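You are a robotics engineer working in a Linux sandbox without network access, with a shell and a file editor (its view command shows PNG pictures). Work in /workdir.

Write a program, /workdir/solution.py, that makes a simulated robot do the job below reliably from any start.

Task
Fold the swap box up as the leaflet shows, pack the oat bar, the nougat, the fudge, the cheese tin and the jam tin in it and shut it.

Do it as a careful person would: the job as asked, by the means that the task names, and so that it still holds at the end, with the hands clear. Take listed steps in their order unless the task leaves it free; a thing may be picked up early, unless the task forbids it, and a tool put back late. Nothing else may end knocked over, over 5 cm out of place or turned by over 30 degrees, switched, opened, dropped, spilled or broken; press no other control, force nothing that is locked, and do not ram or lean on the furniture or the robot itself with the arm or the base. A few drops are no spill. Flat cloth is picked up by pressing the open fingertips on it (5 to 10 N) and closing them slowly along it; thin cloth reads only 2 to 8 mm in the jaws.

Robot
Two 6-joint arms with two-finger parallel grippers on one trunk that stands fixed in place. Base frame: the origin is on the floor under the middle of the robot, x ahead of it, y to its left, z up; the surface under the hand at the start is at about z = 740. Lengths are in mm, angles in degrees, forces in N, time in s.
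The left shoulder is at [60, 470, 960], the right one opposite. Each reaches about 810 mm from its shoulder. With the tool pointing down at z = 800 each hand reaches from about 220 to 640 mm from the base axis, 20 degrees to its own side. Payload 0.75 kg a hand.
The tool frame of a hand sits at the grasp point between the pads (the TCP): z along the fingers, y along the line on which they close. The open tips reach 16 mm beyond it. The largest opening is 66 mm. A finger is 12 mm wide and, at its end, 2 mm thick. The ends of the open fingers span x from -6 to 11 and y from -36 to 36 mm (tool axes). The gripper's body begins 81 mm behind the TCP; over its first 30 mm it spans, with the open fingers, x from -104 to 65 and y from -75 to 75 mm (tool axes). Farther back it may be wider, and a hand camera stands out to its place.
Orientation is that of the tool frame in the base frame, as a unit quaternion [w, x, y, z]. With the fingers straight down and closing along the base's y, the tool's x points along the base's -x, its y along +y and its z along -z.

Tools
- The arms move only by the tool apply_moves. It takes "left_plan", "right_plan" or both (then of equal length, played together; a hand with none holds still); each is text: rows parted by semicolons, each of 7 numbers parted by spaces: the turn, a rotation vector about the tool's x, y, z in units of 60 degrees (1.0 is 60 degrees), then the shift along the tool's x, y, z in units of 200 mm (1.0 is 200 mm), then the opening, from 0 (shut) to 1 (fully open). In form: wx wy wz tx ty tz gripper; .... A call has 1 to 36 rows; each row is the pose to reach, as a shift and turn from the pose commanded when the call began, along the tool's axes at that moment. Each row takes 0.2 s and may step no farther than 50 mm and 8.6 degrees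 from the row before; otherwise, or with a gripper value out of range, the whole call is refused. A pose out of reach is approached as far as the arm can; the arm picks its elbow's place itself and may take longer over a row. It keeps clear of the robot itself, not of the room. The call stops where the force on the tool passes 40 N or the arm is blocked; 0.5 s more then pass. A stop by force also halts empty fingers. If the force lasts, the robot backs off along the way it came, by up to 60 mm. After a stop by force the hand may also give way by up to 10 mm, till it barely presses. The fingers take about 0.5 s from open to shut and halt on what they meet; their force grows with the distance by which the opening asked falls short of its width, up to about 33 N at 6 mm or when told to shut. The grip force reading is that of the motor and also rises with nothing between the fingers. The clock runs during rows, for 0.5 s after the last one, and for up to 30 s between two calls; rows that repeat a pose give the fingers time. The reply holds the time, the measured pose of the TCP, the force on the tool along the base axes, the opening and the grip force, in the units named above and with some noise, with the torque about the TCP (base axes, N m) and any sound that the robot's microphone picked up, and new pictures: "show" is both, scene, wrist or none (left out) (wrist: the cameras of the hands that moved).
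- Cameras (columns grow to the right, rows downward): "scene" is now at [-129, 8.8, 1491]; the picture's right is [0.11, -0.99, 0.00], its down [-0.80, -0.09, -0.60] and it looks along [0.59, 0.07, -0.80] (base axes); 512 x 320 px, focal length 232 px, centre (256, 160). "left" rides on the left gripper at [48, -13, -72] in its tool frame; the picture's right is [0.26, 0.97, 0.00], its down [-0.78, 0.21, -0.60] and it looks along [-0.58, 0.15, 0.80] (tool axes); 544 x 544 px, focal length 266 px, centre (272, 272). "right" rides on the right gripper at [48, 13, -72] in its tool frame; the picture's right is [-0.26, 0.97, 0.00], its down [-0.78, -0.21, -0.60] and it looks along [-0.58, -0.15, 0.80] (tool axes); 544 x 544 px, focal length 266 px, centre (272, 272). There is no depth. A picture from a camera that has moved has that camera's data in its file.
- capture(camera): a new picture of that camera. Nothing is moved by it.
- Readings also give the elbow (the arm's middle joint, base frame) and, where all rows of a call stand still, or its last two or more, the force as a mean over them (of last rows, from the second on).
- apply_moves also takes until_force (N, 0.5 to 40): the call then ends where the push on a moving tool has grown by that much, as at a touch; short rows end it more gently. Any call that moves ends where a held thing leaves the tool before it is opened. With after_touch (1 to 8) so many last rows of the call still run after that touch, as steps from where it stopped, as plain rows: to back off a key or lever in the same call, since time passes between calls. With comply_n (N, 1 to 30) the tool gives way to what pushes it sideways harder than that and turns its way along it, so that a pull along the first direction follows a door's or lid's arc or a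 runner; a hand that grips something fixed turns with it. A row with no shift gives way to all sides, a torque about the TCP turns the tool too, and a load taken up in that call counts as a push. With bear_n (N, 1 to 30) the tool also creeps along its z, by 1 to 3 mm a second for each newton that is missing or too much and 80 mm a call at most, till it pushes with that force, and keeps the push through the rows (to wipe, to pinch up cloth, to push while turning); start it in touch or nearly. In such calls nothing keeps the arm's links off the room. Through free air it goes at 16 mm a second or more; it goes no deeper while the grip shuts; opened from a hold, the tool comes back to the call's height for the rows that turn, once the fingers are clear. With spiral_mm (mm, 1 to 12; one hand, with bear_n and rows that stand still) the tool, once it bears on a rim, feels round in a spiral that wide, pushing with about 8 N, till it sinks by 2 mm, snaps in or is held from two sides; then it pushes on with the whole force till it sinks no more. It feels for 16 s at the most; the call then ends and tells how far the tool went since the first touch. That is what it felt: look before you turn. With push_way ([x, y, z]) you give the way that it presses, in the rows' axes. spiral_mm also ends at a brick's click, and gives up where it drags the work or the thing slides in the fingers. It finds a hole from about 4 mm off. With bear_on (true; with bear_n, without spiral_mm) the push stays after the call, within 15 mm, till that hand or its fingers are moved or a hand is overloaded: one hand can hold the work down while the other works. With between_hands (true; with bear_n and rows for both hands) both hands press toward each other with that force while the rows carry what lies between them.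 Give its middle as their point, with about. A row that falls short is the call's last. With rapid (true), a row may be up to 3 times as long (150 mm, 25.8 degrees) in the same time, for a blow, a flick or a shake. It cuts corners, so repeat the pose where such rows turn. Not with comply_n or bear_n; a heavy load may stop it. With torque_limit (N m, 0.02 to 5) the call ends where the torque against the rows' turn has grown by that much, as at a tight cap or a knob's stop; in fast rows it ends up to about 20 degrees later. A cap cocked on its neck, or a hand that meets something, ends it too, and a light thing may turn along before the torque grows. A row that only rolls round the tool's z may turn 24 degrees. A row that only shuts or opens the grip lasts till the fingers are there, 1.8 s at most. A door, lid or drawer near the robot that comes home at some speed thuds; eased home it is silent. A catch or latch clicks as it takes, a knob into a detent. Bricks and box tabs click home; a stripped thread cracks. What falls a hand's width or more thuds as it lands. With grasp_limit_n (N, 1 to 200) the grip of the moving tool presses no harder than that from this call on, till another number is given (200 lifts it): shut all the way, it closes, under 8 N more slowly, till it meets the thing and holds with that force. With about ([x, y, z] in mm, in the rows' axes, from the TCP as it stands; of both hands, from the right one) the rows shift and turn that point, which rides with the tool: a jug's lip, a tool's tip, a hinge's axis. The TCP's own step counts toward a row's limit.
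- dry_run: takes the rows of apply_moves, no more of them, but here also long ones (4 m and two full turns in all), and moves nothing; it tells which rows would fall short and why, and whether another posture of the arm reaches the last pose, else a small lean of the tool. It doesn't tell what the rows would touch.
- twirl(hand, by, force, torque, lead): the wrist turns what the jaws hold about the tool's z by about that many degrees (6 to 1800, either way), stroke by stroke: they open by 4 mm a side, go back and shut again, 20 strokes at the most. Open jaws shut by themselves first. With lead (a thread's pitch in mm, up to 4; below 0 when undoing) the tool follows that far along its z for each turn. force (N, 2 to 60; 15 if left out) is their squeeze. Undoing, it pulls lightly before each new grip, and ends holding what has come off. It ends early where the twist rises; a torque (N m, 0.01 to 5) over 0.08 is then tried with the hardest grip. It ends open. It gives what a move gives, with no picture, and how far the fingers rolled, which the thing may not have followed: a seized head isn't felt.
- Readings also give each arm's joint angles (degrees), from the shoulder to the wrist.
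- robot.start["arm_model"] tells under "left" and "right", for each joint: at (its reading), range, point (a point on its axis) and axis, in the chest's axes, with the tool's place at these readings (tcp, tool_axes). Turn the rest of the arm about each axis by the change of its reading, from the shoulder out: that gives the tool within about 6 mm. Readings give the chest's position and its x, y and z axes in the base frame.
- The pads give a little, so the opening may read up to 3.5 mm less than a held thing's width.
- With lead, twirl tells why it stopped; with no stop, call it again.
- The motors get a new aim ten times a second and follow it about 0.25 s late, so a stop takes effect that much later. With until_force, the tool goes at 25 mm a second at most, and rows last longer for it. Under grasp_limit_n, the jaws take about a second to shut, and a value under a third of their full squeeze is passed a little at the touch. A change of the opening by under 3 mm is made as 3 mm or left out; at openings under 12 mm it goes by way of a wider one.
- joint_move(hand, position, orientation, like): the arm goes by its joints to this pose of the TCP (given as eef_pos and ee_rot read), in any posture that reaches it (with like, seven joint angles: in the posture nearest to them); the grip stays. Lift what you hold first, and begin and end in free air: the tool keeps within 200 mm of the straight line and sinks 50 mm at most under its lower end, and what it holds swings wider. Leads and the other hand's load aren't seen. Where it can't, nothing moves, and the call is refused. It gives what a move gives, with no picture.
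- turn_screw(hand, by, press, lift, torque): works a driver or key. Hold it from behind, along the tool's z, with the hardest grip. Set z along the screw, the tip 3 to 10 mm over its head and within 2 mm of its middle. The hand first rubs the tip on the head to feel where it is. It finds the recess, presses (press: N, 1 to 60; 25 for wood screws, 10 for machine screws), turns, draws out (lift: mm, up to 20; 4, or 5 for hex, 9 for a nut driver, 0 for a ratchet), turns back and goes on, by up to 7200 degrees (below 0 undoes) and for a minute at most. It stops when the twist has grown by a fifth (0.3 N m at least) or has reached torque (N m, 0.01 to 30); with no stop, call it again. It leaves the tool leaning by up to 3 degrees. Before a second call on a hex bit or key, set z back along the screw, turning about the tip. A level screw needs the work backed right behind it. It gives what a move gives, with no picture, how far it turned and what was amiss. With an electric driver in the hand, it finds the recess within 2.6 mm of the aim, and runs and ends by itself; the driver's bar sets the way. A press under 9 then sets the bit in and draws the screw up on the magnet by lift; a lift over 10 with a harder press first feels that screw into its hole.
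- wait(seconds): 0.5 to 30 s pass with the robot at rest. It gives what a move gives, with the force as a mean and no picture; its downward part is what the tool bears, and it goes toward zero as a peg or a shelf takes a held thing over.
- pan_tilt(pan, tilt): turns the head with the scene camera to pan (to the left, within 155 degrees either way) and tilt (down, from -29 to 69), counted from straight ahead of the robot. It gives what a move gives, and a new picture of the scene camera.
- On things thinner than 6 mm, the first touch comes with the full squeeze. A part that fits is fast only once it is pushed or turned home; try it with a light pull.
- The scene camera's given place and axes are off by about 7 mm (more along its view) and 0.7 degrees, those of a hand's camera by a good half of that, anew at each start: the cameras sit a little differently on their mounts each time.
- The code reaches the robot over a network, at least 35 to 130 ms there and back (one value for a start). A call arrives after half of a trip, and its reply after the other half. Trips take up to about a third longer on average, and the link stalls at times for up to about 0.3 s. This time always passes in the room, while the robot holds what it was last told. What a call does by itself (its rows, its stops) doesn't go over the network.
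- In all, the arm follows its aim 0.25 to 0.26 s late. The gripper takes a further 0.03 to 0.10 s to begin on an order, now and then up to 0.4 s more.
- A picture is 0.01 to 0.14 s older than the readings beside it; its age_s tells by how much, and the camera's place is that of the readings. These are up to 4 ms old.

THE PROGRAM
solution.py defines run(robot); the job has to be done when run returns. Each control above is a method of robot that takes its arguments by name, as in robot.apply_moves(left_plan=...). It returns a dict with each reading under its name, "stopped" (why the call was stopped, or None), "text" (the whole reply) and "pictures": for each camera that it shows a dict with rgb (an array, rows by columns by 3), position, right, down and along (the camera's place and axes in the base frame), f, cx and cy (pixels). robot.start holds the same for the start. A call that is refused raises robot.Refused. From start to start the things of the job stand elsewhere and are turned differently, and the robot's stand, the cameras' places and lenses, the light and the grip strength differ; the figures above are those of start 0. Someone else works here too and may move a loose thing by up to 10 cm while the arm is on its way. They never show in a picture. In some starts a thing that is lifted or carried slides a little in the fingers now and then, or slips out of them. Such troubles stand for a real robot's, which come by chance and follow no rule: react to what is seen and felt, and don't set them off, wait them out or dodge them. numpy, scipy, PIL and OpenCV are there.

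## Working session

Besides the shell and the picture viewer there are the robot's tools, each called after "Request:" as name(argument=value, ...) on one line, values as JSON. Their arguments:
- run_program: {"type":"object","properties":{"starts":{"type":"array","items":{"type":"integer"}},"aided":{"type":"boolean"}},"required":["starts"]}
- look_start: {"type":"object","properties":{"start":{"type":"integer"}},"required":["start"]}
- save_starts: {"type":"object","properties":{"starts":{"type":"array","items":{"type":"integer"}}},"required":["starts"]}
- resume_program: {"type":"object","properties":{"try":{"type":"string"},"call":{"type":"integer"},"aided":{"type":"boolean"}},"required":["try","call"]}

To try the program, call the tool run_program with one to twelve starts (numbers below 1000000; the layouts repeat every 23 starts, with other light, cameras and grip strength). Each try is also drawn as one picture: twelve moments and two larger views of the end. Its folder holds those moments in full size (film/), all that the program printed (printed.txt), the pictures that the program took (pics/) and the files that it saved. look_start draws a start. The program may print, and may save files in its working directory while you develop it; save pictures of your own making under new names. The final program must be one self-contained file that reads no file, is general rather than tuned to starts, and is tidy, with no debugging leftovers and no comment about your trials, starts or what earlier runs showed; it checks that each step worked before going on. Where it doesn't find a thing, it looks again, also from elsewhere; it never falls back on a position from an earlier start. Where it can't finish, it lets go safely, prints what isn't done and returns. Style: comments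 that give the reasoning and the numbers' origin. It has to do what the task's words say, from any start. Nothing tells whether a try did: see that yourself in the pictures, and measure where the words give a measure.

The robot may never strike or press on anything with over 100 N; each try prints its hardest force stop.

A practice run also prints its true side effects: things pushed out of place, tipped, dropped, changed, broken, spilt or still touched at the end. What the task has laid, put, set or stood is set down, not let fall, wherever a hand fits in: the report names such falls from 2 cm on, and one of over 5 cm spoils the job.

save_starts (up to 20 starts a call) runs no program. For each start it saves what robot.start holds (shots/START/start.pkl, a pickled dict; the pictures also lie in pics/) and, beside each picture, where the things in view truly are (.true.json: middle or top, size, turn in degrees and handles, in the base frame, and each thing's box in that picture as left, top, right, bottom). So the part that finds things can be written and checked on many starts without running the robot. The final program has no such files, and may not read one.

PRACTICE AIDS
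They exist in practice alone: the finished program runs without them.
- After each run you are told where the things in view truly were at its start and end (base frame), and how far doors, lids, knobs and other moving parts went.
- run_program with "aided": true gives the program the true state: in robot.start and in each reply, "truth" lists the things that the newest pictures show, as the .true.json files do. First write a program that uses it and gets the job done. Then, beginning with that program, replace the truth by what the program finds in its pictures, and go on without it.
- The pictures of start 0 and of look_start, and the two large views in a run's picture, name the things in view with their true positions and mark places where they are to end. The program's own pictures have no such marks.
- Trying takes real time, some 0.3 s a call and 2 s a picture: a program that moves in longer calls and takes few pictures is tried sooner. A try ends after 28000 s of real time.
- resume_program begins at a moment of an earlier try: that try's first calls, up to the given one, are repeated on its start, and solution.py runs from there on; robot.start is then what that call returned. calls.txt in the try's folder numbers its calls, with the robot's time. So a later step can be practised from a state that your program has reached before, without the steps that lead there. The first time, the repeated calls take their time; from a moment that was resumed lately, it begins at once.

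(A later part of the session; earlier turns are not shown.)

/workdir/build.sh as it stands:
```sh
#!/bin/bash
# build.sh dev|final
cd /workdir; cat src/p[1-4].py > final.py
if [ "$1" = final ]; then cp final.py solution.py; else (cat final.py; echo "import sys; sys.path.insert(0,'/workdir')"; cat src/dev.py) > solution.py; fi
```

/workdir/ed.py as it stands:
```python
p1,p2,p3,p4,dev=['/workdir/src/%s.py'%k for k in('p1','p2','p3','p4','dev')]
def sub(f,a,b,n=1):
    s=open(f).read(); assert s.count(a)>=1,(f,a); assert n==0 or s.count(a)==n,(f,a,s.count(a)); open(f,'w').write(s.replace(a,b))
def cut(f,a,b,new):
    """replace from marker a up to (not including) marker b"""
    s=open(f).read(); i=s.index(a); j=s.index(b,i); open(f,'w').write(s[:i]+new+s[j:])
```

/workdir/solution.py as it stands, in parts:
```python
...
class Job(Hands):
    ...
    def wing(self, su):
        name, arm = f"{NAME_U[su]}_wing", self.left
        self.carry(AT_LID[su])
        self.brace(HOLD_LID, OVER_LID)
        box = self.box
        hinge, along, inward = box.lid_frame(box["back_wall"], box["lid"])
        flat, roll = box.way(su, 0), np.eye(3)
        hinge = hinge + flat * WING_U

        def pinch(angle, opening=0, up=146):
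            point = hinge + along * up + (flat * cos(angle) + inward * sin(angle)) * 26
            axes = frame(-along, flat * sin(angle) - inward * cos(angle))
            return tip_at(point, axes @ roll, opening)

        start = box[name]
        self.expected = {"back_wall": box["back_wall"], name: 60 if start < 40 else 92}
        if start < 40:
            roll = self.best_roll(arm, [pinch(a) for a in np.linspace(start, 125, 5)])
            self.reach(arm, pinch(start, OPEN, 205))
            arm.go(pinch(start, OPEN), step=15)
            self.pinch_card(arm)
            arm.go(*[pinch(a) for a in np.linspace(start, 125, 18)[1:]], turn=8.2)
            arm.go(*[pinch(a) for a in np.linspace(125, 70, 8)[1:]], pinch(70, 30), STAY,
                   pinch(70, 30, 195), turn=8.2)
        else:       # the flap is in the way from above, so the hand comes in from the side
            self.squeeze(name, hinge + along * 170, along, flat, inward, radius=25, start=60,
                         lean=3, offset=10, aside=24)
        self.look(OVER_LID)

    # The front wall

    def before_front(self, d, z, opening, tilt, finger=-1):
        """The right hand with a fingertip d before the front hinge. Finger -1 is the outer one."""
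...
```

```bash
cd /workdir && for s in 23 36 37 40 41 47; do echo "#### $s"; grep -n -m1 -B7 -A1 -E 'TROUBLE|passed its' runs/087_start$s/log.txt | cut -d- -f2- | cut -c1-175; done
```

```text
#### 23
#390 reach:1195<aim_camera R e[-1 -1 -3] F[ 8  6 -1] w66.0 iw=100
#391 look [341  90   2] d[-1.3  1.6 -0.3] 112/130 16/17 114/120 fw:90/90 wt:92/79 iw:101/100  BADLOOK
-- try @391
#394 inner_wall:1672 R e[2 1 0] F[ -6 -12   4] w28.8 
#395 inner_wall:1673 R e[ 3  2 -1] F[-4 -7  8] w28.6 
#396 inner_wall:1673 R e[3 2 0] F[-5 -6  8] w28.4 
#397 inner_wall:1674 R e[3 2 0] F[ -6 -11   7] w28.8 
4 -1] F[1 0 2] w12.0 wt=80 !!heard: click, click | stopped in row 2 (right hand): the force on the tool passed its limit at 40 N (the readings are from after the stop); the co
#398 TROUBLE stopped in row 2 (right hand): the force on the tool passed its limit at 40 N (the readings are from after the stop); the commanded pose is now the measured one [
#### 36
#509 sight oat bar [ 305.5 -198.2] -100 mark 0.82 uv[ -40. -246.] d[ 0.3 -0.1] z749.0 yaw-101.0 tilt0
#509 sight nougat [ 446.4 -216.5] -92 mark 0.69 uv[ 100. -270.] d[-0.8  1.5] z749.0 yaw-92.0 tilt0
#509 sight fudge [ 526.2 -219.2] -80 mark 0.75 uv[ 179. -276.] d[-2.1  0.8] z748.0 yaw-80.0 tilt0
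#509 sight cheese tin [ 336.2 -305. ] 0 mark 0.91 uv[ -14. -354.] d[1.9 1.1] z749.0 yaw-101.0 tilt0
#509 sight jam tin [ 478.6 -310.5] 0 mark 0.89 uv[ 128. -365.] d[1.3 2.6] z749.0 yaw-40.0 tilt0
#512 inspect:1825<pack R e[2 1 0] F[2 1 3] w65.8 
#512 sight oat bar [ 306.9 -198.9] -100 mark 0.81 uv[ -39. -246.] d[ 1.7 -0.9] z749.0 yaw-101.0 tilt0
2 -2  6] w59.8  !!stopped in row 6 (right hand): the force on the tool passed its limit at 40 N (the readings are from after the stop); the commanded pose is now the measured 
#513 TROUBLE stopped in row 6 (right hand): the force on the tool passed its limit at 40 N (the readings are from after the stop); the commanded pose is now the measured one [
#### 37
== 15 packing the fudge @566 t1089
-- try @566
#570 inspect:1825<pack R e[-1  2 -1] F[1 1 3] w65.5 
#570 sight fudge [ 540.6 -113.1] -102 mark 0.76 uv[ 198. -171.] d[1.1 1.1] z748.0 yaw-102.0 tilt0
#571 pack:1907 R e[-3  4 -1] F[-10  -7   3] w65.5 
#572 pack:1910 R e[-3  4 -1] F[-10  -7   5] w65.5 
#573 pack:1911 R e[-2  6 -1] F[-9 -6  2] w0.0 
345:#573 TROUBLE the fudge isn't in the jaws ['pack:1916']
#576 look [338  50   2] d[1.  0.1 0.1] 129/135 119/119   
#### 40
#498 sight cheese tin [ 311.3 -302.2] 0 mark 0.92 uv[ -39. -348.] d[-0.6  1.1] z749.0 yaw-93.0 tilt0
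#498 sight jam tin [ 449.2 -316.5] 0 mark 0.88 uv[  98. -368.] d[-0.7  0.8] z749.0 yaw-84.0 tilt0
#501 inspect:1825<pack R e[ 1 -2  0] F[0 0 4] w65.9 
#501 sight oat bar [ 305.9 -179.7] -76 mark 0.81 uv[ -40. -226.] d[ 1.  -0.4] z749.0 yaw-77.0 tilt0
#502 pack:1907 R e[ 0 -2 -2] F[-3 -4  4] w59.9 
#503 pack:1910 R e[ 0 -2 -2] F[-3 -3  3] w59.9 
#504 pack:1911 R e[-1  0 -2] F[-4 -2  2] w0.0 
311:#504 TROUBLE the oat bar isn't in the jaws ['pack:1916']
#508 look [339  46   2] d[ 1.8 -1.7 -0.1] 131/132 104/114   
#### 41
#581 sight cheese tin [ 398.4 -320. ] 0 mark 0.88 uv[  51. -371.] d[ 1.9 -0. ] z749.0 yaw-124.0 tilt0
#581 sight jam tin [ 548.9 -300.1] 0 mark 0.66 uv[ 202. -355.] d[2.3 0.9] z749.0 yaw-102.0 tilt0
#584 inspect:1825<pack R e[1 1 0] F[2 2 4] w65.6 
#584 sight oat bar [ 262. -180.] -90 mark 0.82 uv[ -81. -226.] d[0.5 0. ] z749.0 yaw-91.0 tilt0
#585 pack:1907 R e[ 0 -1 -1] F[-4 -5  4] w59.5 
#586 pack:1910 R e[ 0 -1 -1] F[-3 -5  3] w59.5 
#587 pack:1911 R e[ 0  2 -1] F[-3 -2  2] w0.0 
343:#587 TROUBLE the oat bar isn't in the jaws ['pack:1916']
#591 look [337  48   2] d[ 0.4 -1.7  0. ] 129/131 128/130   
#### 47
#203 drag:1292<bring L e[ 3 -3  0] F[6 1 6] w0.0  box[418 109   0]
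#204 drag:1293<bring L e[ 2 -3  0] F[ 2 -3  2] w0.0 
#204 look [417 108   0] d[1.  0.3 0.4] 185/186 15/15   
#215 look [420 109   0] d[1.8 0.6 0.5] 148/148 159/161 51/52   
#218 squeeze:1587<ear L e[1 0 1] F[ 2 -1  3] w65.6 
#219 squeeze:1589<ear L e[-2 -1  0] F[-6  4  2] w58.0 Ls=92
#220 squeeze:1590<ear L e[0 1 0] F[-4  7  3] w36.0 Lbe=127 box[420 111   0]
3  2  3] w12.4 Lbe=172 box[423 111  -1] !!stopped in row 2 (right hand): the force on the tool passed its limit at 40 N (the readings are from after the stop); the commanded p
#222 squeeze:1592<ear R e[-1 -2  0] F[10 10  2] w0.0 
```

```bash
cd /workdir && python3 - <<'E'
from ed import *
sub(p4,'''                         lean=3, offset=10, aside=24)
''','''                         lean=3, offset=10, aside=24)
            # A wing this far open turns the box before the jaws have caught it. They may
            # then shut too near the crease, so only the next squeeze counts.
            if start < 70:
                self.finished.discard(name)
''')
E
./build.sh final && OMP_NUM_THREADS=1 python3 fake2.py 14 -4 2>&1 | tail -12; grep -n -i -E 'start [0-9]|run[0-9]|trial|debug|todo|open\(|/workdir' solution.py; python3 -c "import ast;ast.parse(open('/workdir/solution.py').read())"; cp solution.py v088.py
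```

```text
  WARN 450 ['squeeze:1587', 'wing:1626', 'achieve:1403'] parts left 15.0
  WARN 457 ['squeeze:1598', 'wing:1626', 'achieve:1403'] parts left 24.0
  WARN 485 ['wing:1622', 'achieve:1403'] parts left 12.0
  WARN 486 ['wing:1623', 'achieve:1403'] parts left 13.0
  WARN 492 ['squeeze:1587', 'wing:1626', 'achieve:1403'] parts left 21.0
  WARN 502 ['squeeze:1587', 'wing:1626', 'achieve:1403'] parts left 21.0
  WARN 512 ['flap:1791', 'achieve:1403'] parts left 15.0
  WARN 513 ['flap:1792', 'achieve:1403'] parts left 15.0
  WARN 613 ['reach:1197', 'swing_lid:1986', 'shut:1950'] parts left 13.0
  WARN 614 ['swing_lid:1987', 'shut:1950', 'achieve:1403'] parts left 16.0
  WARN 615 ['swing_lid:1988', 'shut:1950', 'achieve:1403'] parts left 22.0
calls 649 t 1145
```

Request:
run_program(starts=[48,49,51,52,53,54,55,59,65,20,21,22])

```text
start 48: the program ran to its end; ended at 1752 s after 1082 calls; force stops 8, the hardest at 43 N; side effects: rig camera tipped; rig camera was pushed out of place; picture: runs/088_start48/film.png
truly, at the start (base frame, mm): swap box middle [411.0, 85.0, 741.0], turned -2.0 degrees; oat bar middle [289.0, -210.0, 749.0], turned -102.0 degrees; swap box inside top [411.0, 87.0, 743.0], turned -2.0 degrees; nougat middle [416.0, -238.0, 749.0], turned -116.0 degrees; fudge middle [505.0, -202.0, 748.0], turned -102.0 degrees; cheese tin middle [319.0, -335.0, 749.0], turned -100.0 degrees; jam tin middle [585.0, -281.0, 749.0], turned -76.0 degrees; swap box left side middle [285.0, 90.0, 741.0], turned to 0.0 degrees (shut 90.0, open 0.0); swap box left front ear middle [281.0, -28.0, 741.0], turned to -0.0 degrees (shut 90.0, open 0.0); swap box front wall middle [407.0, -31.0, 741.0], turned to -0.0 degrees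 (shut 90.0, open 0.0); swap box wall top middle [406.0, -59.0, 741.0], turned to -0.0 degrees (shut 90.0, open 0.0); swap box inner wall middle [405.0, -86.0, 741.0], turned to 0.0 degrees (shut 90.0, open 0.0); swap box left back ear middle [289.0, 205.0, 741.0], turned to 0.0 degrees (shut 90.0, open 0.0); swap box back wall middle [415.0, 201.0, 741.0], turned to -0.0 degrees (shut 90.0, open 0.0); swap box right side middle [537.0, 81.0, 741.0], turned to 0.0 degrees (shut 90.0, open 0.0); swap box right front ear middle [533.0, -37.0, 741.0], turned to -0.0 degrees (shut 90.0, open 0.0)
truly, at the end (base frame, mm): swap box middle [340.0, 44.0, 741.0], turned 2.0 degrees; oat bar middle [281.0, 71.0, 752.0], turned -86.0 degrees; swap box inside top [340.0, 46.0, 743.0], turned 2.0 degrees; nougat middle [394.0, 80.0, 752.0], turned -86.0 degrees; fudge middle [340.0, 81.0, 751.0], turned -87.0 degrees; cheese tin middle [299.0, -4.0, 752.0], turned -98.0 degrees; jam tin middle [389.0, -4.0, 752.0], turned -76.0 degrees; swap box wall top middle [344.0, -44.0, 791.0], turned to 84.7 degrees (shut 90.0, open 0.0); swap box front wall middle [344.0, -48.0, 766.0], turned to 89.4 degrees (shut 90.0, open 0.0); swap box lid flap middle [328.0, 353.0, 823.0], turned to 58.5 degrees (shut 90.0, open 0.0); swap box inner wall middle [344.0, -41.0, 767.0], turned to 94.4 degrees (shut 90.0, open 0.0); swap box right lid wing middle [432.0, 267.0, 795.0], turned to 79.8 degrees (shut 90.0, open 0.0); swap box lid middle [332.0, 266.0, 776.0], turned to 9.5 degrees (shut 90.0, open 0.0); swap box left lid wing middle [236.0, 259.0, 795.0], turned to 94.0 degrees (shut 90.0, open 0.0); swap box right side middle [442.0, 48.0, 766.0], turned to 89.0 degrees (shut 90.0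, open 0.0); swap box left side middle [239.0, 40.0, 766.0], turned to 90.1 degrees (shut 90.0, open 0.0)
truly, parts that move: swap box left side turns from 90 (shut) to 0 (open) degrees: 0 at the start, 0 to 160 on the way, 90.1 at the end; swap box left front ear turns from 90 (shut) to 0 (open) degrees: -0 at the start, -75.4 to 172 on the way, 89.6 at the end; swap box front wall turns from 90 (shut) to 0 (open) degrees: -0 at the start, -0.2 to 91 on the way, 89.4 at the end; swap box wall top turns from 90 (shut) to 0 (open) degrees: -0 at the start, -0.5 to 98.6 on the way, 84.7 at the end; swap box inner wall turns from 90 (shut) to 0 (open) degrees: 0 at the start, -0.2 to 106.5 on the way, 94.4 at the end; swap box left back ear turns from 90 (shut) to 0 (open) degrees: 0 at the start, -75.4 to 172 on the way, 91.4 at the end; swap box back wall turns from 90 (shut) to 0 (open) degrees: -0 at the start, -2.4 to 85.8 on the way, 8.8 at the end; swap box right side turns from 90 (shut) to 0 (open) degrees: 0 at the start, 0 to 161.3 on the way, 89 at the end
Backing off: a pose is out of reach
Backing off: stopped in row 12 (left hand): the force on the tool passed its limit at 40 N (the readings are from after the stop); the commanded pose is now the measured one
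Backing off: stopped in row 8 (left hand): the force on the tool passed its limit at 41 N (the readings are from after the stop); the commanded pose is now the measured one
Backing off: stopped in row 14 (left hand): the force on the tool passed its limit at 41 N (the readings are from after the stop); the commanded pose is now the measured one
Backing off: stopped in row 12 (left hand): the force on the tool passed its limit at 40 N (the readings are from after the stop); the commanded pose is now the measured one
Backing off: stopped in row 12 (left hand): the force on the tool passed its limit at 40 N (the readings are from after the stop); the commanded pose is now the measured one
Backing off: stopped in row 8 (left hand): the force on the tool passed its limit at 43 N (the readings are from after the stop); the commanded pose is now the measured one
Backing off: stopped in row 15 (left hand): the force on the tool passed its limit at 41 N (the readings are from after the stop); the commanded pose is now the measured one
Backing off: stopped in row 2 (left hand): the force on the tool passed its limit at 40 N (the readings are from after the stop); the commanded pose is now the measured one
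Not done: shutting the lid

start 49: the program ran to its end; ended at 1326 s after 854 calls; force stops 0; side effects: rig camera tipped; rig camera was pushed out of place; picture: runs/088_start49/film.png
truly, at the start (base frame, mm): swap box middle [367.0, 98.0, 741.0], turned 4.0 degrees; oat bar middle [361.0, -179.0, 749.0], turned -107.0 degrees; swap box inside top [367.0, 100.0, 743.0], turned 4.0 degrees; nougat middle [462.0, -176.0, 749.0], turned -98.0 degrees; fudge middle [536.0, -118.0, 748.0], turned -63.0 degrees; cheese tin middle [328.0, -335.0, 749.0], turned -85.0 degrees; jam tin middle [451.0, -337.0, 749.0], turned -95.0 degrees; swap box front wall middle [375.0, -18.0, 741.0], turned to -0.0 degrees (shut 90.0, open 0.0); swap box wall top middle [377.0, -46.0, 741.0], turned to -0.0 degrees (shut 90.0, open 0.0); swap box inner wall middle [379.0, -73.0, 741.0], turned to 0.0 degrees (shut 90.0, open 0.0); swap box left front ear middle [250.0, -28.0, 741.0], turned to -0.0 degrees (shut 90.0, open 0.0); swap box left side middle [241.0, 89.0, 741.0], turned to 0.0 degrees (shut 90.0, open 0.0); swap box right front ear middle [501.0, -10.0, 741.0], turned to -0.0 degrees (shut 90.0, open 0.0); swap box right side middle [493.0, 107.0, 741.0], turned to 0.0 degrees (shut 90.0, open 0.0); swap box back wall middle [359.0, 214.0, 741.0], turned to -0.0 degrees (shut 90.0, open 0.0); swap box left back ear middle [233.0, 205.0, 741.0], turned to 0.0 degrees (shut 90.0, open 0.0)
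truly, at the end (base frame, mm): swap box middle [337.0, 46.0, 741.0], turned 4.0 degrees; oat bar middle [280.0, 74.0, 752.0], turned -87.0 degrees; swap box inside top [337.0, 48.0, 743.0], turned 4.0 degrees; nougat middle [391.0, 88.0, 752.0], turned -87.0 degrees; fudge middle [330.0, 88.0, 751.0], turned -86.0 degrees; cheese tin middle [295.0, 0.0, 752.0], turned -82.0 degrees; jam tin middle [386.0, 6.0, 752.0], turned -92.0 degrees; swap box wall top middle [343.0, -42.0, 791.0], turned to 83.7 degrees (shut 90.0, open 0.0); swap box front wall middle [343.0, -46.0, 766.0], turned to 89.5 degrees (shut 90.0, open 0.0); swap box inner wall middle [342.0, -39.0, 767.0], turned to 95.4 degrees (shut 90.0, open 0.0); swap box lid flap middle [342.0, -34.0, 764.0], turned to 85.2 degrees (shut 90.0, open 0.0); swap box lid middle [337.0, 53.0, 787.0], turned to 94.6 degrees (shut 90.0, open 0.0); swap box right side middle [438.0, 53.0, 766.0], turned to 90.8 degrees (shut 90.0, open 0.0); swap box right lid wing middle [431.0, 57.0, 768.0], turned to 96.4 degrees (shut 90.0, open 0.0); swap box left side middle [236.0, 39.0, 766.0], turned to 91.1 degrees (shut 90.0, open 0.0); swap box left lid wing middle [240.0, 44.0, 768.0], turned to 91.3 degrees (shut 90.0, open 0.0)
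truly, parts that move: swap box front wall turns from 90 (shut) to 0 (open) degrees: -0 at the start, -1 to 91.5 on the way, 89.5 at the end; swap box wall top turns from 90 (shut) to 0 (open) degrees: -0 at the start, -0.8 to 97.7 on the way, 83.7 at the end; swap box inner wall turns from 90 (shut) to 0 (open) degrees: 0 at the start, -0.5 to 108.6 on the way, 95.4 at the end; swap box left front ear turns from 90 (shut) to 0 (open) degrees: -0 at the start, -75.5 to 172 on the way, 89.6 at the end; swap box left side turns from 90 (shut) to 0 (open) degrees: 0 at the start, 0 to 160.1 on the way, 91.1 at the end; swap box right front ear turns from 90 (shut) to 0 (open) degrees: -0 at the start, -76.8 to 172 on the way, 89.6 at the end; swap box right side turns from 90 (shut) to 0 (open) degrees: 0 at the start, 0 to 160.4 on the way, 90.8 at the end; swap box back wall turns from 90 (shut) to 0 (open) degrees: -0 at the start, -2.3 to 90.5 on the way, 87.6 at the end
The box is folded, packed and shut.

start 51: the program ran to its end; ended at 1670 s after 1059 calls; force stops 5, the hardest at 43 N; side effects: none; picture: runs/088_start51/film.png
truly, at the start (base frame, mm): swap box middle [319.0, 101.0, 741.0], turned 7.0 degrees; oat bar middle [302.0, -193.0, 749.0], turned -68.0 degrees; swap box inside top [319.0, 103.0, 743.0], turned 7.0 degrees; nougat middle [382.0, -195.0, 749.0], turned -113.0 degrees; fudge middle [504.0, -124.0, 748.0], turned -54.0 degrees; cheese tin middle [357.0, -323.0, 749.0], turned -102.0 degrees; jam tin middle [459.0, -329.0, 749.0], turned -96.0 degrees; swap box front wall middle [333.0, -14.0, 741.0], turned to -0.0 degrees (shut 90.0, open 0.0); swap box wall top middle [337.0, -42.0, 741.0], turned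 to -0.0 degrees (shut 90.0, open 0.0); swap box inner wall middle [340.0, -69.0, 741.0], turned to -0.0 degrees (shut 90.0, open 0.0); swap box right front ear middle [459.0, 0.0, 741.0], turned to -0.0 degrees (shut 90.0, open 0.0); swap box right side middle [444.0, 116.0, 741.0], turned to 0.0 degrees (shut 90.0, open 0.0); swap box left front ear middle [208.0, -31.0, 741.0], turned to -0.0 degrees (shut 90.0, open 0.0); swap box left side middle [194.0, 86.0, 741.0], turned to 0.0 degrees (shut 90.0, open 0.0); swap box back wall middle [305.0, 216.0, 741.0], turned to -0.0 degrees (shut 90.0, open 0.0); swap box right back ear middle [430.0, 231.0, 741.0], turned to 0.0 degrees (shut 90.0, open 0.0)
truly, at the end (base frame, mm): swap box middle [368.0, 15.0, 741.0], turned 3.0 degrees; oat bar middle [308.0, 45.0, 752.0], turned -85.0 degrees; swap box inside top [368.0, 16.0, 743.0], turned 3.0 degrees; nougat middle [423.0, 50.0, 752.0], turned -87.0 degrees; fudge middle [364.0, 59.0, 751.0], turned -87.0 degrees; cheese tin middle [327.0, -32.0, 752.0], turned -98.0 degrees; jam tin middle [416.0, -28.0, 752.0], turned -96.0 degrees; swap box wall top middle [372.0, -74.0, 791.0], turned to 84.0 degrees (shut 90.0, open 0.0); swap box front wall middle [372.0, -77.0, 766.0], turned to 89.4 degrees (shut 90.0, open 0.0); swap box inner wall middle [372.0, -70.0, 767.0], turned to 95.1 degrees (shut 90.0, open 0.0); swap box lid flap middle [353.0, 322.0, 826.0], turned to 56.7 degrees (shut 90.0, open 0.0); swap box right lid wing middle [458.0, 238.0, 796.0], turned to 78.8 degrees (shut 90.0, open 0.0); swap box lid middle [357.0, 236.0, 778.0], turned to 11.3 degrees (shut 90.0, open 0.0); swap box left lid wing middle [263.0, 228.0, 797.0], turned to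 96.5 degrees (shut 90.0, open 0.0); swap box left side middle [267.0, 10.0, 766.0], turned to 90.5 degrees (shut 90.0, open 0.0); swap box right side middle [470.0, 20.0, 766.0], turned to 89.1 degrees (shut 90.0, open 0.0)
truly, parts that move: swap box front wall turns from 90 (shut) to 0 (open) degrees: -0 at the start, -0.5 to 90.7 on the way, 89.4 at the end; swap box wall top turns from 90 (shut) to 0 (open) degrees: -0 at the start, -0.5 to 97.8 on the way, 84 at the end; swap box inner wall turns from 90 (shut) to 0 (open) degrees: -0 at the start, -0.2 to 110.3 on the way, 95.1 at the end; swap box right front ear turns from 90 (shut) to 0 (open) degrees: -0 at the start, -78.8 to 172 on the way, 89.6 at the end; swap box right side turns from 90 (shut) to 0 (open) degrees: 0 at the start, 0 to 161.4 on the way, 89.1 at the end; swap box left front ear turns from 90 (shut) to 0 (open) degrees: -0 at the start, -78.8 to 172 on the way, 89.6 at the end; swap box left side turns from 90 (shut) to 0 (open) degrees: 0 at the start, 0 to 161.4 on the way, 90.5 at the end; swap box back wall turns from 90 (shut) to 0 (open) degrees: -0 at the start, -2.4 to 86.2 on the way, 8.3 at the end
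Backing off: a pose is out of reach
Backing off: a pose is out of reach
Backing off: stopped in row 12 (left hand): the force on the tool passed its limit at 40 N (the readings are from after the stop); the commanded pose is now the measured one
Backing off: stopped in row 6 (left hand): the force on the tool passed its limit at 40 N (the readings are from after the stop); the commanded pose is now the measured one
Backing off: stopped in row 14 (left hand): the arm was blocked; the commanded pose is now the measured one
Backing off: stopped in row 16 (left hand): the arm was blocked; the commanded pose is now the measured one
Backing off: a pose is out of reach
Backing off: stopped in row 12 (left hand): the force on the tool passed its limit at 40 N (the readings are from after the stop); the commanded pose is now the measured one
Backing off: stopped in row 8 (left hand): the force on the tool passed its limit at 43 N (the readings are from after the stop); the commanded pose is now the measured one
Backing off: stopped in row 15 (left hand): the force on the tool passed its limit at 42 N (the readings are from after the stop); the commanded pose is now the measured one
Not done: shutting the lid

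start 52: the program ran to its end; ended at 1632 s after 994 calls; force stops 7, the hardest at 64 N; side effects: rig camera tipped; rig camera was pushed out of place; picture: runs/088_start52/film.png
truly, at the start (base frame, mm): swap box middle [458.0, 55.0, 741.0], turned 7.0 degrees; oat bar middle [346.0, -203.0, 749.0], turned -112.0 degrees; swap box inside top [457.0, 57.0, 743.0], turned 7.0 degrees; nougat middle [494.0, -229.0, 749.0], turned -87.0 degrees; fudge middle [573.0, -208.0, 748.0], turned -71.0 degrees; cheese tin middle [310.0, -368.0, 749.0], turned -108.0 degrees; jam tin middle [505.0, -368.0, 749.0], turned -56.0 degrees; swap box left side middle [332.0, 40.0, 741.0], turned to 0.0 degrees (shut 90.0, open 0.0); swap box left back ear middle [319.0, 155.0, 741.0], turned to 0.0 degrees (shut 90.0, open 0.0); swap box left front ear middle [346.0, -76.0, 741.0], turned to -0.0 degrees (shut 90.0, open 0.0); swap box front wall middle [471.0, -60.0, 741.0], turned to -0.0 degrees (shut 90.0, open 0.0); swap box back wall middle [444.0, 171.0, 741.0], turned to -0.0 degrees (shut 90.0, open 0.0); swap box wall top middle [475.0, -88.0, 741.0], turned to -0.0 degrees (shut 90.0, open 0.0); swap box inner wall middle [478.0, -115.0, 741.0], turned to 0.0 degrees (shut 90.0, open 0.0); swap box left lid wing middle [315.0, 270.0, 741.0], turned to 0.0 degrees (shut 90.0, open 0.0); swap box right side middle [583.0, 70.0, 741.0], turned to 0.0 degrees (shut 90.0, open 0.0)
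truly, at the end (base frame, mm): swap box middle [337.0, 48.0, 741.0], turned 1.0 degrees; oat bar middle [280.0, 80.0, 752.0], turned -88.0 degrees; swap box inside top [337.0, 50.0, 743.0], turned 1.0 degrees; nougat middle [392.0, 86.0, 752.0], turned -90.0 degrees; fudge middle [337.0, 90.0, 751.0], turned -87.0 degrees; cheese tin middle [299.0, 3.0, 752.0], turned -107.0 degrees; jam tin middle [386.0, 3.0, 752.0], turned -54.0 degrees; swap box wall top middle [339.0, -40.0, 791.0], turned to 83.7 degrees (shut 90.0, open 0.0); swap box front wall middle [339.0, -43.0, 766.0], turned to 89.4 degrees (shut 90.0, open 0.0); swap box inner wall middle [339.0, -36.0, 767.0], turned to 95.4 degrees (shut 90.0, open 0.0); swap box lid flap middle [332.0, 372.0, 777.0], turned to 52.1 degrees (shut 90.0, open 0.0); swap box right lid wing middle [434.0, 278.0, 770.0], turned to 78.8 degrees (shut 90.0, open 0.0); swap box lid middle [333.0, 275.0, 751.0], turned to 5.5 degrees (shut 90.0, open 0.0); video camera middle [400.0, 460.0, 768.0], turned -80.0 degrees; swap box left lid wing middle [239.0, 275.0, 770.0], turned to 96.8 degrees (shut 90.0, open 0.0); swap box right side middle [439.0, 50.0, 766.0], turned to 90.5 degrees (shut 90.0, open 0.0)
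truly, parts that move: swap box left side turns from 90 (shut) to 0 (open) degrees: 0 at the start, 0 to 159.5 on the way, 90.2 at the end; swap box left back ear turns from 90 (shut) to 0 (open) degrees: 0 at the start, -73.4 to 172 on the way, 95.2 at the end; swap box left front ear turns from 90 (shut) to 0 (open) degrees: -0 at the start, -73.4 to 172 on the way, 89.6 at the end; swap box front wall turns from 90 (shut) to 0 (open) degrees: -0 at the start, -1.4 to 91.3 on the way, 89.4 at the end; swap box back wall turns from 90 (shut) to 0 (open) degrees: -0 at the start, -2.3 to 37.2 on the way, 0.3 at the end; swap box wall top turns from 90 (shut) to 0 (open) degrees: -0 at the start, -0.6 to 98 on the way, 83.7 at the end; swap box inner wall turns from 90 (shut) to 0 (open) degrees: 0 at the start, -0.2 to 109.7 on the way, 95.4 at the end; swap box left lid wing turns from 90 (shut) to 0 (open) degrees: 0 at the start, -1.1 to 172 on the way, 96.8 at the end
Backing off: a pose is out of reach
Backing off: stopped in row 12 (left hand): the force on the tool passed its limit at 40 N (the readings are from after the stop); the commanded pose is now the measured one
Backing off: stopped in row 6 (left hand): the force on the tool passed its limit at 40 N (the readings are from after the stop); the commanded pose is now the measured one
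Backing off: stopped in row 16 (left hand): the arm was blocked (hand on something outside); the commanded pose is now the measured one
Backing off: stopped in row 2 (left hand): the force on the tool passed its limit at 48 N (the readings are from after the stop); the commanded pose is now the measured one
Backing off: stopped in row 4 (left hand): the force on the tool passed its limit at 40 N (the readings are from after the stop); the commanded pose is now the measured one
Backing off: stopped in row 2 (left hand): the force on the tool passed its limit at 64 N (the readings are from after the stop); the commanded pose is now the measured one
Backing off: stopped in row 2 (left hand): the force on the tool passed its limit at 47 N (the readings are from after the stop); the commanded pose is now the measured one
Backing off: stopped in row 2 (left hand): the force on the tool passed its limit at 50 N (the readings are from after the stop); the commanded pose is now the measured one
Not done: shutting the lid

start 53: the program ran to its end; ended at 1604 s after 989 calls; force stops 6, the hardest at 55 N; side effects: none; picture: runs/088_start53/film.png
truly, at the start (base frame, mm): swap box middle [425.0, 68.0, 741.0], turned 6.0 degrees; oat bar middle [356.0, -241.0, 749.0], turned -75.0 degrees; swap box inside top [425.0, 70.0, 743.0], turned 6.0 degrees; nougat middle [465.0, -305.0, 749.0], turned -89.0 degrees; fudge middle [507.0, -183.0, 748.0], turned -73.0 degrees; cheese tin middle [425.0, -398.0, 749.0], turned -78.0 degrees; jam tin middle [532.0, -383.0, 749.0], turned -99.0 degrees; swap box left side middle [300.0, 54.0, 741.0], turned to 0.0 degrees (shut 90.0, open 0.0); swap box left front ear middle [312.0, -63.0, 741.0],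 turned to -0.0 degrees (shut 90.0, open 0.0); napkin middle [489.0, -630.0, 758.0], its own corners [[439.0, -542.0, 746.0], [400.0, -713.0, 746.0], [579.0, -729.0, 754.0], [580.0, -558.0, 746.0]], 34% lying open; wooden tray middle [490.0, -630.0, 755.0], turned -90.0 degrees; swap box front wall middle [438.0, -48.0, 741.0], turned to -0.0 degrees (shut 90.0, open 0.0); swap box left back ear middle [287.0, 169.0, 741.0], turned to 0.0 degrees (shut 90.0, open 0.0); swap box wall top middle [441.0, -75.0, 741.0], turned to -0.0 degrees (shut 90.0, open 0.0); swap box inner wall middle [444.0, -103.0, 741.0], turned to 0.0 degrees (shut 90.0, open 0.0); swap box back wall middle [412.0, 183.0, 741.0], turned to -0.0 degrees (shut 90.0, open 0.0)
truly, at the end (base frame, mm): swap box middle [336.0, 46.0, 741.0], turned 1.0 degrees; oat bar middle [275.0, 78.0, 752.0], turned -90.0 degrees; swap box inside top [336.0, 48.0, 743.0], turned 1.0 degrees; nougat middle [388.0, 80.0, 752.0], turned -90.0 degrees; fudge middle [334.0, 88.0, 751.0], turned -89.0 degrees; cheese tin middle [289.0, 0.0, 752.0], turned -76.0 degrees; jam tin middle [377.0, -1.0, 752.0], turned -98.0 degrees; swap box wall top middle [338.0, -42.0, 791.0], turned to 83.7 degrees (shut 90.0, open 0.0); swap box front wall middle [338.0, -46.0, 766.0], turned to 89.4 degrees (shut 90.0, open 0.0); swap box inner wall middle [337.0, -38.0, 767.0], turned to 95.4 degrees (shut 90.0, open 0.0); swap box lid flap middle [329.0, 370.0, 771.0], turned to 53.3 degrees (shut 90.0, open 0.0); swap box right lid wing middle [432.0, 277.0, 767.0], turned to 79.5 degrees (shut 90.0, open 0.0); swap box lid middle [331.0, 273.0, 748.0], turned to 3.8 degrees (shut 90.0, open 0.0); swap box right side middle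 [438.0, 48.0, 766.0], turned to 89.0 degrees (shut 90.0, open 0.0); swap box left lid wing middle [237.0, 273.0, 767.0], turned to 97.5 degrees (shut 90.0, open 0.0); video camera middle [432.0, 510.0, 780.0], turned -89.0 degrees
truly, parts that move: swap box left side turns from 90 (shut) to 0 (open) degrees: 0 at the start, 0 to 159.9 on the way, 89.6 at the end; swap box left front ear turns from 90 (shut) to 0 (open) degrees: -0 at the start, -74.7 to 172 on the way, 89.6 at the end; swap box front wall turns from 90 (shut) to 0 (open) degrees: -0 at the start, -1 to 91.4 on the way, 89.4 at the end; swap box left back ear turns from 90 (shut) to 0 (open) degrees: 0 at the start, -74.6 to 172 on the way, 94.9 at the end; swap box wall top turns from 90 (shut) to 0 (open) degrees: -0 at the start, -0.8 to 97.5 on the way, 83.7 at the end; swap box inner wall turns from 90 (shut) to 0 (open) degrees: 0 at the start, -0.5 to 111.4 on the way, 95.4 at the end; swap box back wall turns from 90 (shut) to 0 (open) degrees: -0 at the start, -2.5 to 38.8 on the way, 0.2 at the end; swap box right front ear turns from 90 (shut) to 0 (open) degrees: -0 at the start, -78.9 to 172 on the way, 89.6 at the end
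Backing off: a pose is out of reach
Backing off: stopped in row 12 (left hand): the force on the tool passed its limit at 40 N (the readings are from after the stop); the commanded pose is now the measured one
Backing off: stopped in row 7 (left hand): the arm was blocked; the commanded pose is now the measured one
Backing off: stopped in row 15 (left hand): the force on the tool passed its limit at 41 N (the readings are from after the stop); the commanded pose is now the measured one
Backing off: stopped in row 2 (left hand): the force on the tool passed its limit at 43 N (the readings are from after the stop); the commanded pose is now the measured one
Backing off: stopped in row 2 (left hand): the force on the tool passed its limit at 40 N (the readings are from after the stop); the commanded pose is now the measured one
Backing off: a pose is out of reach
Backing off: stopped in row 2 (left hand): the force on the tool passed its limit at 45 N (the readings are from after the stop); the commanded pose is now the measured one
Backing off: stopped in row 2 (left hand): the force on the tool passed its limit at 55 N (the readings are from after the stop); the commanded pose is now the measured one
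Not done: shutting the lid

start 54: the program ran to its end; ended at 1325 s after 829 calls; force stops 0; side effects: rig camera tipped; rig camera was pushed out of place; picture: runs/088_start54/film.png
truly, at the start (base frame, mm): swap box middle [462.0, 86.0, 741.0], turned -14.0 degrees; oat bar middle [299.0, -237.0, 749.0], turned -102.0 degrees; swap box inside top [462.0, 88.0, 743.0], turned -14.0 degrees; nougat middle [428.0, -199.0, 749.0], turned -84.0 degrees; fudge middle [571.0, -197.0, 748.0], turned -61.0 degrees; cheese tin middle [380.0, -296.0, 749.0], turned -73.0 degrees; jam tin middle [493.0, -344.0, 749.0], turned -71.0 degrees; napkin middle [489.0, -580.0, 758.0], its own corners [[439.0, -492.0, 746.0], [400.0, -663.0, 746.0], [579.0, -679.0, 754.0], [580.0, -508.0, 746.0]], 34% lying open; wooden tray middle [490.0, -580.0, 755.0], turned -90.0 degrees; swap box left front ear middle [311.0, 3.0, 741.0], turned to -0.0 degrees (shut 90.0, open 0.0); swap box left side middle [340.0, 117.0, 741.0], turned to 0.0 degrees (shut 90.0, open 0.0); swap box inner wall middle [420.0, -80.0, 741.0], turned to 0.0 degrees (shut 90.0, open 0.0); swap box front wall middle [434.0, -26.0, 741.0], turned to -0.0 degrees (shut 90.0, open 0.0); swap box wall top middle [427.0, -53.0, 741.0], turned to -0.0 degrees (shut 90.0, open 0.0); swap box right front ear middle [556.0, -58.0, 741.0], turned to -0.0 degrees (shut 90.0, open 0.0); swap box left back ear middle [368.0, 229.0, 741.0], turned to 0.0 degrees (shut 90.0, open 0.0)
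truly, at the end (base frame, mm): swap box middle [334.0, 43.0, 741.0], turned 2.0 degrees; oat bar middle [276.0, 76.0, 752.0], turned -88.0 degrees; swap box inside top [334.0, 44.0, 743.0], turned 2.0 degrees; nougat middle [386.0, 82.0, 752.0], turned -88.0 degrees; fudge middle [331.0, 88.0, 751.0], turned 92.0 degrees; cheese tin middle [289.0, 1.0, 752.0], turned -72.0 degrees; jam tin middle [378.0, 3.0, 752.0], turned -70.0 degrees; swap box wall top middle [338.0, -46.0, 791.0], turned to 82.1 degrees (shut 90.0, open 0.0); swap box front wall middle [338.0, -49.0, 766.0], turned to 89.5 degrees (shut 90.0, open 0.0); swap box inner wall middle [338.0, -42.0, 767.0], turned to 97.0 degrees (shut 90.0, open 0.0); swap box lid flap middle [337.0, -37.0, 764.0], turned to 85.2 degrees (shut 90.0, open 0.0); swap box lid middle [334.0, 50.0, 787.0], turned to 94.6 degrees (shut 90.0, open 0.0); swap box right side middle [435.0, 47.0, 766.0], turned to 91.1 degrees (shut 90.0, open 0.0); swap box right lid wing middle [429.0, 51.0, 768.0], turned to 94.3 degrees (shut 90.0, open 0.0); swap box left side middle [233.0, 39.0, 766.0], turned to 90.4 degrees (shut 90.0, open 0.0); swap box left lid wing middle [239.0, 43.0, 768.0], turned to 95.4 degrees (shut 90.0, open 0.0)
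truly, parts that move: swap box left front ear turns from 90 (shut) to 0 (open) degrees: -0 at the start, -75.7 to 172 on the way, 89.6 at the end; swap box left side turns from 90 (shut) to 0 (open) degrees: 0 at the start, 0 to 160.2 on the way, 90.4 at the end; swap box inner wall turns from 90 (shut) to 0 (open) degrees: 0 at the start, -0.2 to 111.2 on the way, 97 at the end; swap box front wall turns from 90 (shut) to 0 (open) degrees: -0 at the start, -0.8 to 91 on the way, 89.5 at the end; swap box wall top turns from 90 (shut) to 0 (open) degrees: -0 at the start, -0.5 to 97.9 on the way, 82.1 at the end; swap box right front ear turns from 90 (shut) to 0 (open) degrees: -0 at the start, -78.9 to 172 on the way, 89.6 at the end; swap box left back ear turns from 90 (shut) to 0 (open) degrees: 0 at the start, -75.7 to 172 on the way, 89.5 at the end; swap box right side turns from 90 (shut) to 0 (open) degrees: 0 at the start, 0 to 161.4 on the way, 91.1 at the end
The box is folded, packed and shut.

start 55: the program ran to its end; ended at 1730 s after 1056 calls; force stops 2, the hardest at 42 N; side effects: rig camera tipped; rig camera was pushed out of place; picture: runs/088_start55/film.png
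truly, at the start (base frame, mm): swap box middle [425.0, 46.0, 741.0], turned 26.0 degrees; oat bar middle [278.0, -175.0, 749.0], turned -89.0 degrees; swap box inside top [424.0, 47.0, 743.0], turned 26.0 degrees; nougat middle [375.0, -233.0, 749.0], turned -75.0 degrees; fudge middle [534.0, -214.0, 748.0], turned -109.0 degrees; cheese tin middle [342.0, -323.0, 749.0], turned -77.0 degrees; jam tin middle [495.0, -328.0, 749.0], turned -103.0 degrees; swap box left side middle [312.0, -10.0, 741.0], turned to 0.0 degrees (shut 90.0, open 0.0); swap box left back ear middle [261.0, 94.0, 741.0], turned to 0.0 degrees (shut 90.0, open 0.0); swap box back wall middle [373.0, 150.0, 741.0], turned to -0.0 degrees (shut 90.0, open 0.0); swap box left front ear middle [364.0, -115.0, 741.0], turned to -0.0 degrees (shut 90.0, open 0.0); swap box front wall middle [476.0, -59.0, 741.0], turned to -0.0 degrees (shut 90.0, open 0.0); swap box left lid wing middle [219.0, 201.0, 741.0], turned to 0.0 degrees (shut 90.0, open 0.0); swap box wall top middle [489.0, -84.0, 741.0], turned to -0.0 degrees (shut 90.0, open 0.0); swap box right side middle [538.0, 101.0, 741.0], turned to 0.0 degrees (shut 90.0, open 0.0); swap box lid middle [324.0, 249.0, 741.0], turned to 0.0 degrees (shut 90.0, open 0.0)
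truly, at the end (base frame, mm): swap box middle [337.0, 55.0, 741.0], turned 2.0 degrees; oat bar middle [279.0, 86.0, 752.0], turned -88.0 degrees; swap box inside top [337.0, 56.0, 743.0], turned 2.0 degrees; nougat middle [392.0, 90.0, 752.0], turned -88.0 degrees; fudge middle [335.0, 96.0, 751.0], turned -88.0 degrees; cheese tin middle [294.0, 9.0, 752.0], turned -77.0 degrees; jam tin middle [386.0, 10.0, 752.0], turned -101.0 degrees; swap box wall top middle [340.0, -34.0, 791.0], turned to 83.6 degrees (shut 90.0, open 0.0); swap box front wall middle [340.0, -37.0, 766.0], turned to 89.4 degrees (shut 90.0, open 0.0); swap box inner wall middle [340.0, -30.0, 767.0], turned to 95.5 degrees (shut 90.0, open 0.0); swap box lid flap middle [328.0, 375.0, 790.0], turned to 52.3 degrees (shut 90.0, open 0.0); swap box right lid wing middle [431.0, 283.0, 776.0], turned to 79.1 degrees (shut 90.0, open 0.0); swap box lid middle [331.0, 280.0, 757.0], turned to 10.3 degrees (shut 90.0, open 0.0); swap box left lid wing middle [236.0, 277.0, 776.0], turned to 95.7 degrees (shut 90.0, open 0.0); swap box right side middle [439.0, 57.0, 766.0], turned to 88.9 degrees (shut 90.0, open 0.0); swap box left side middle [236.0, 52.0, 766.0], turned to 90.3 degrees (shut 90.0, open 0.0)
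truly, parts that move: swap box left side turns from 90 (shut) to 0 (open) degrees: 0 at the start, 0 to 161.1 on the way, 90.3 at the end; swap box left back ear turns from 90 (shut) to 0 (open) degrees: 0 at the start, -78.6 to 172 on the way, 93.3 at the end; swap box back wall turns from 90 (shut) to 0 (open) degrees: -0 at the start, -3.3 to 37.6 on the way, 0 at the end; swap box left front ear turns from 90 (shut) to 0 (open) degrees: -0 at the start, -78.6 to 172 on the way, 89.6 at the end; swap box front wall turns from 90 (shut) to 0 (open) degrees: -0 at the start, -0.2 to 90.8 on the way, 89.4 at the end; swap box left lid wing turns from 90 (shut) to 0 (open) degrees: 0 at the start, -0.6 to 172 on the way, 95.7 at the end; swap box wall top turns from 90 (shut) to 0 (open) degrees: -0 at the start, -0.5 to 98 on the way, 83.6 at the end; swap box right side turns from 90 (shut) to 0 (open) degrees: 0 at the start, 0 to 160.5 on the way, 88.9 at the end
Backing off: a pose is out of reach
Backing off: stopped in row 12 (left hand): the force on the tool passed its limit at 40 N (the readings are from after the stop); the commanded pose is now the measured one
Backing off: stopped in row 8 (left hand): the force on the tool passed its limit at 42 N (the readings are from after the stop); the commanded pose is now the measured one
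Backing off: a pose is out of reach
Backing off: a pose is out of reach
Backing off: a pose is out of reach
Backing off: a pose is out of reach
Backing off: a pose is out of reach
Backing off: a pose is out of reach
Not done: shutting the lid

start 59: the program ran to its end; ended at 18 s after 17 calls; force stops 0; side effects: none; picture: runs/088_start59/film.png
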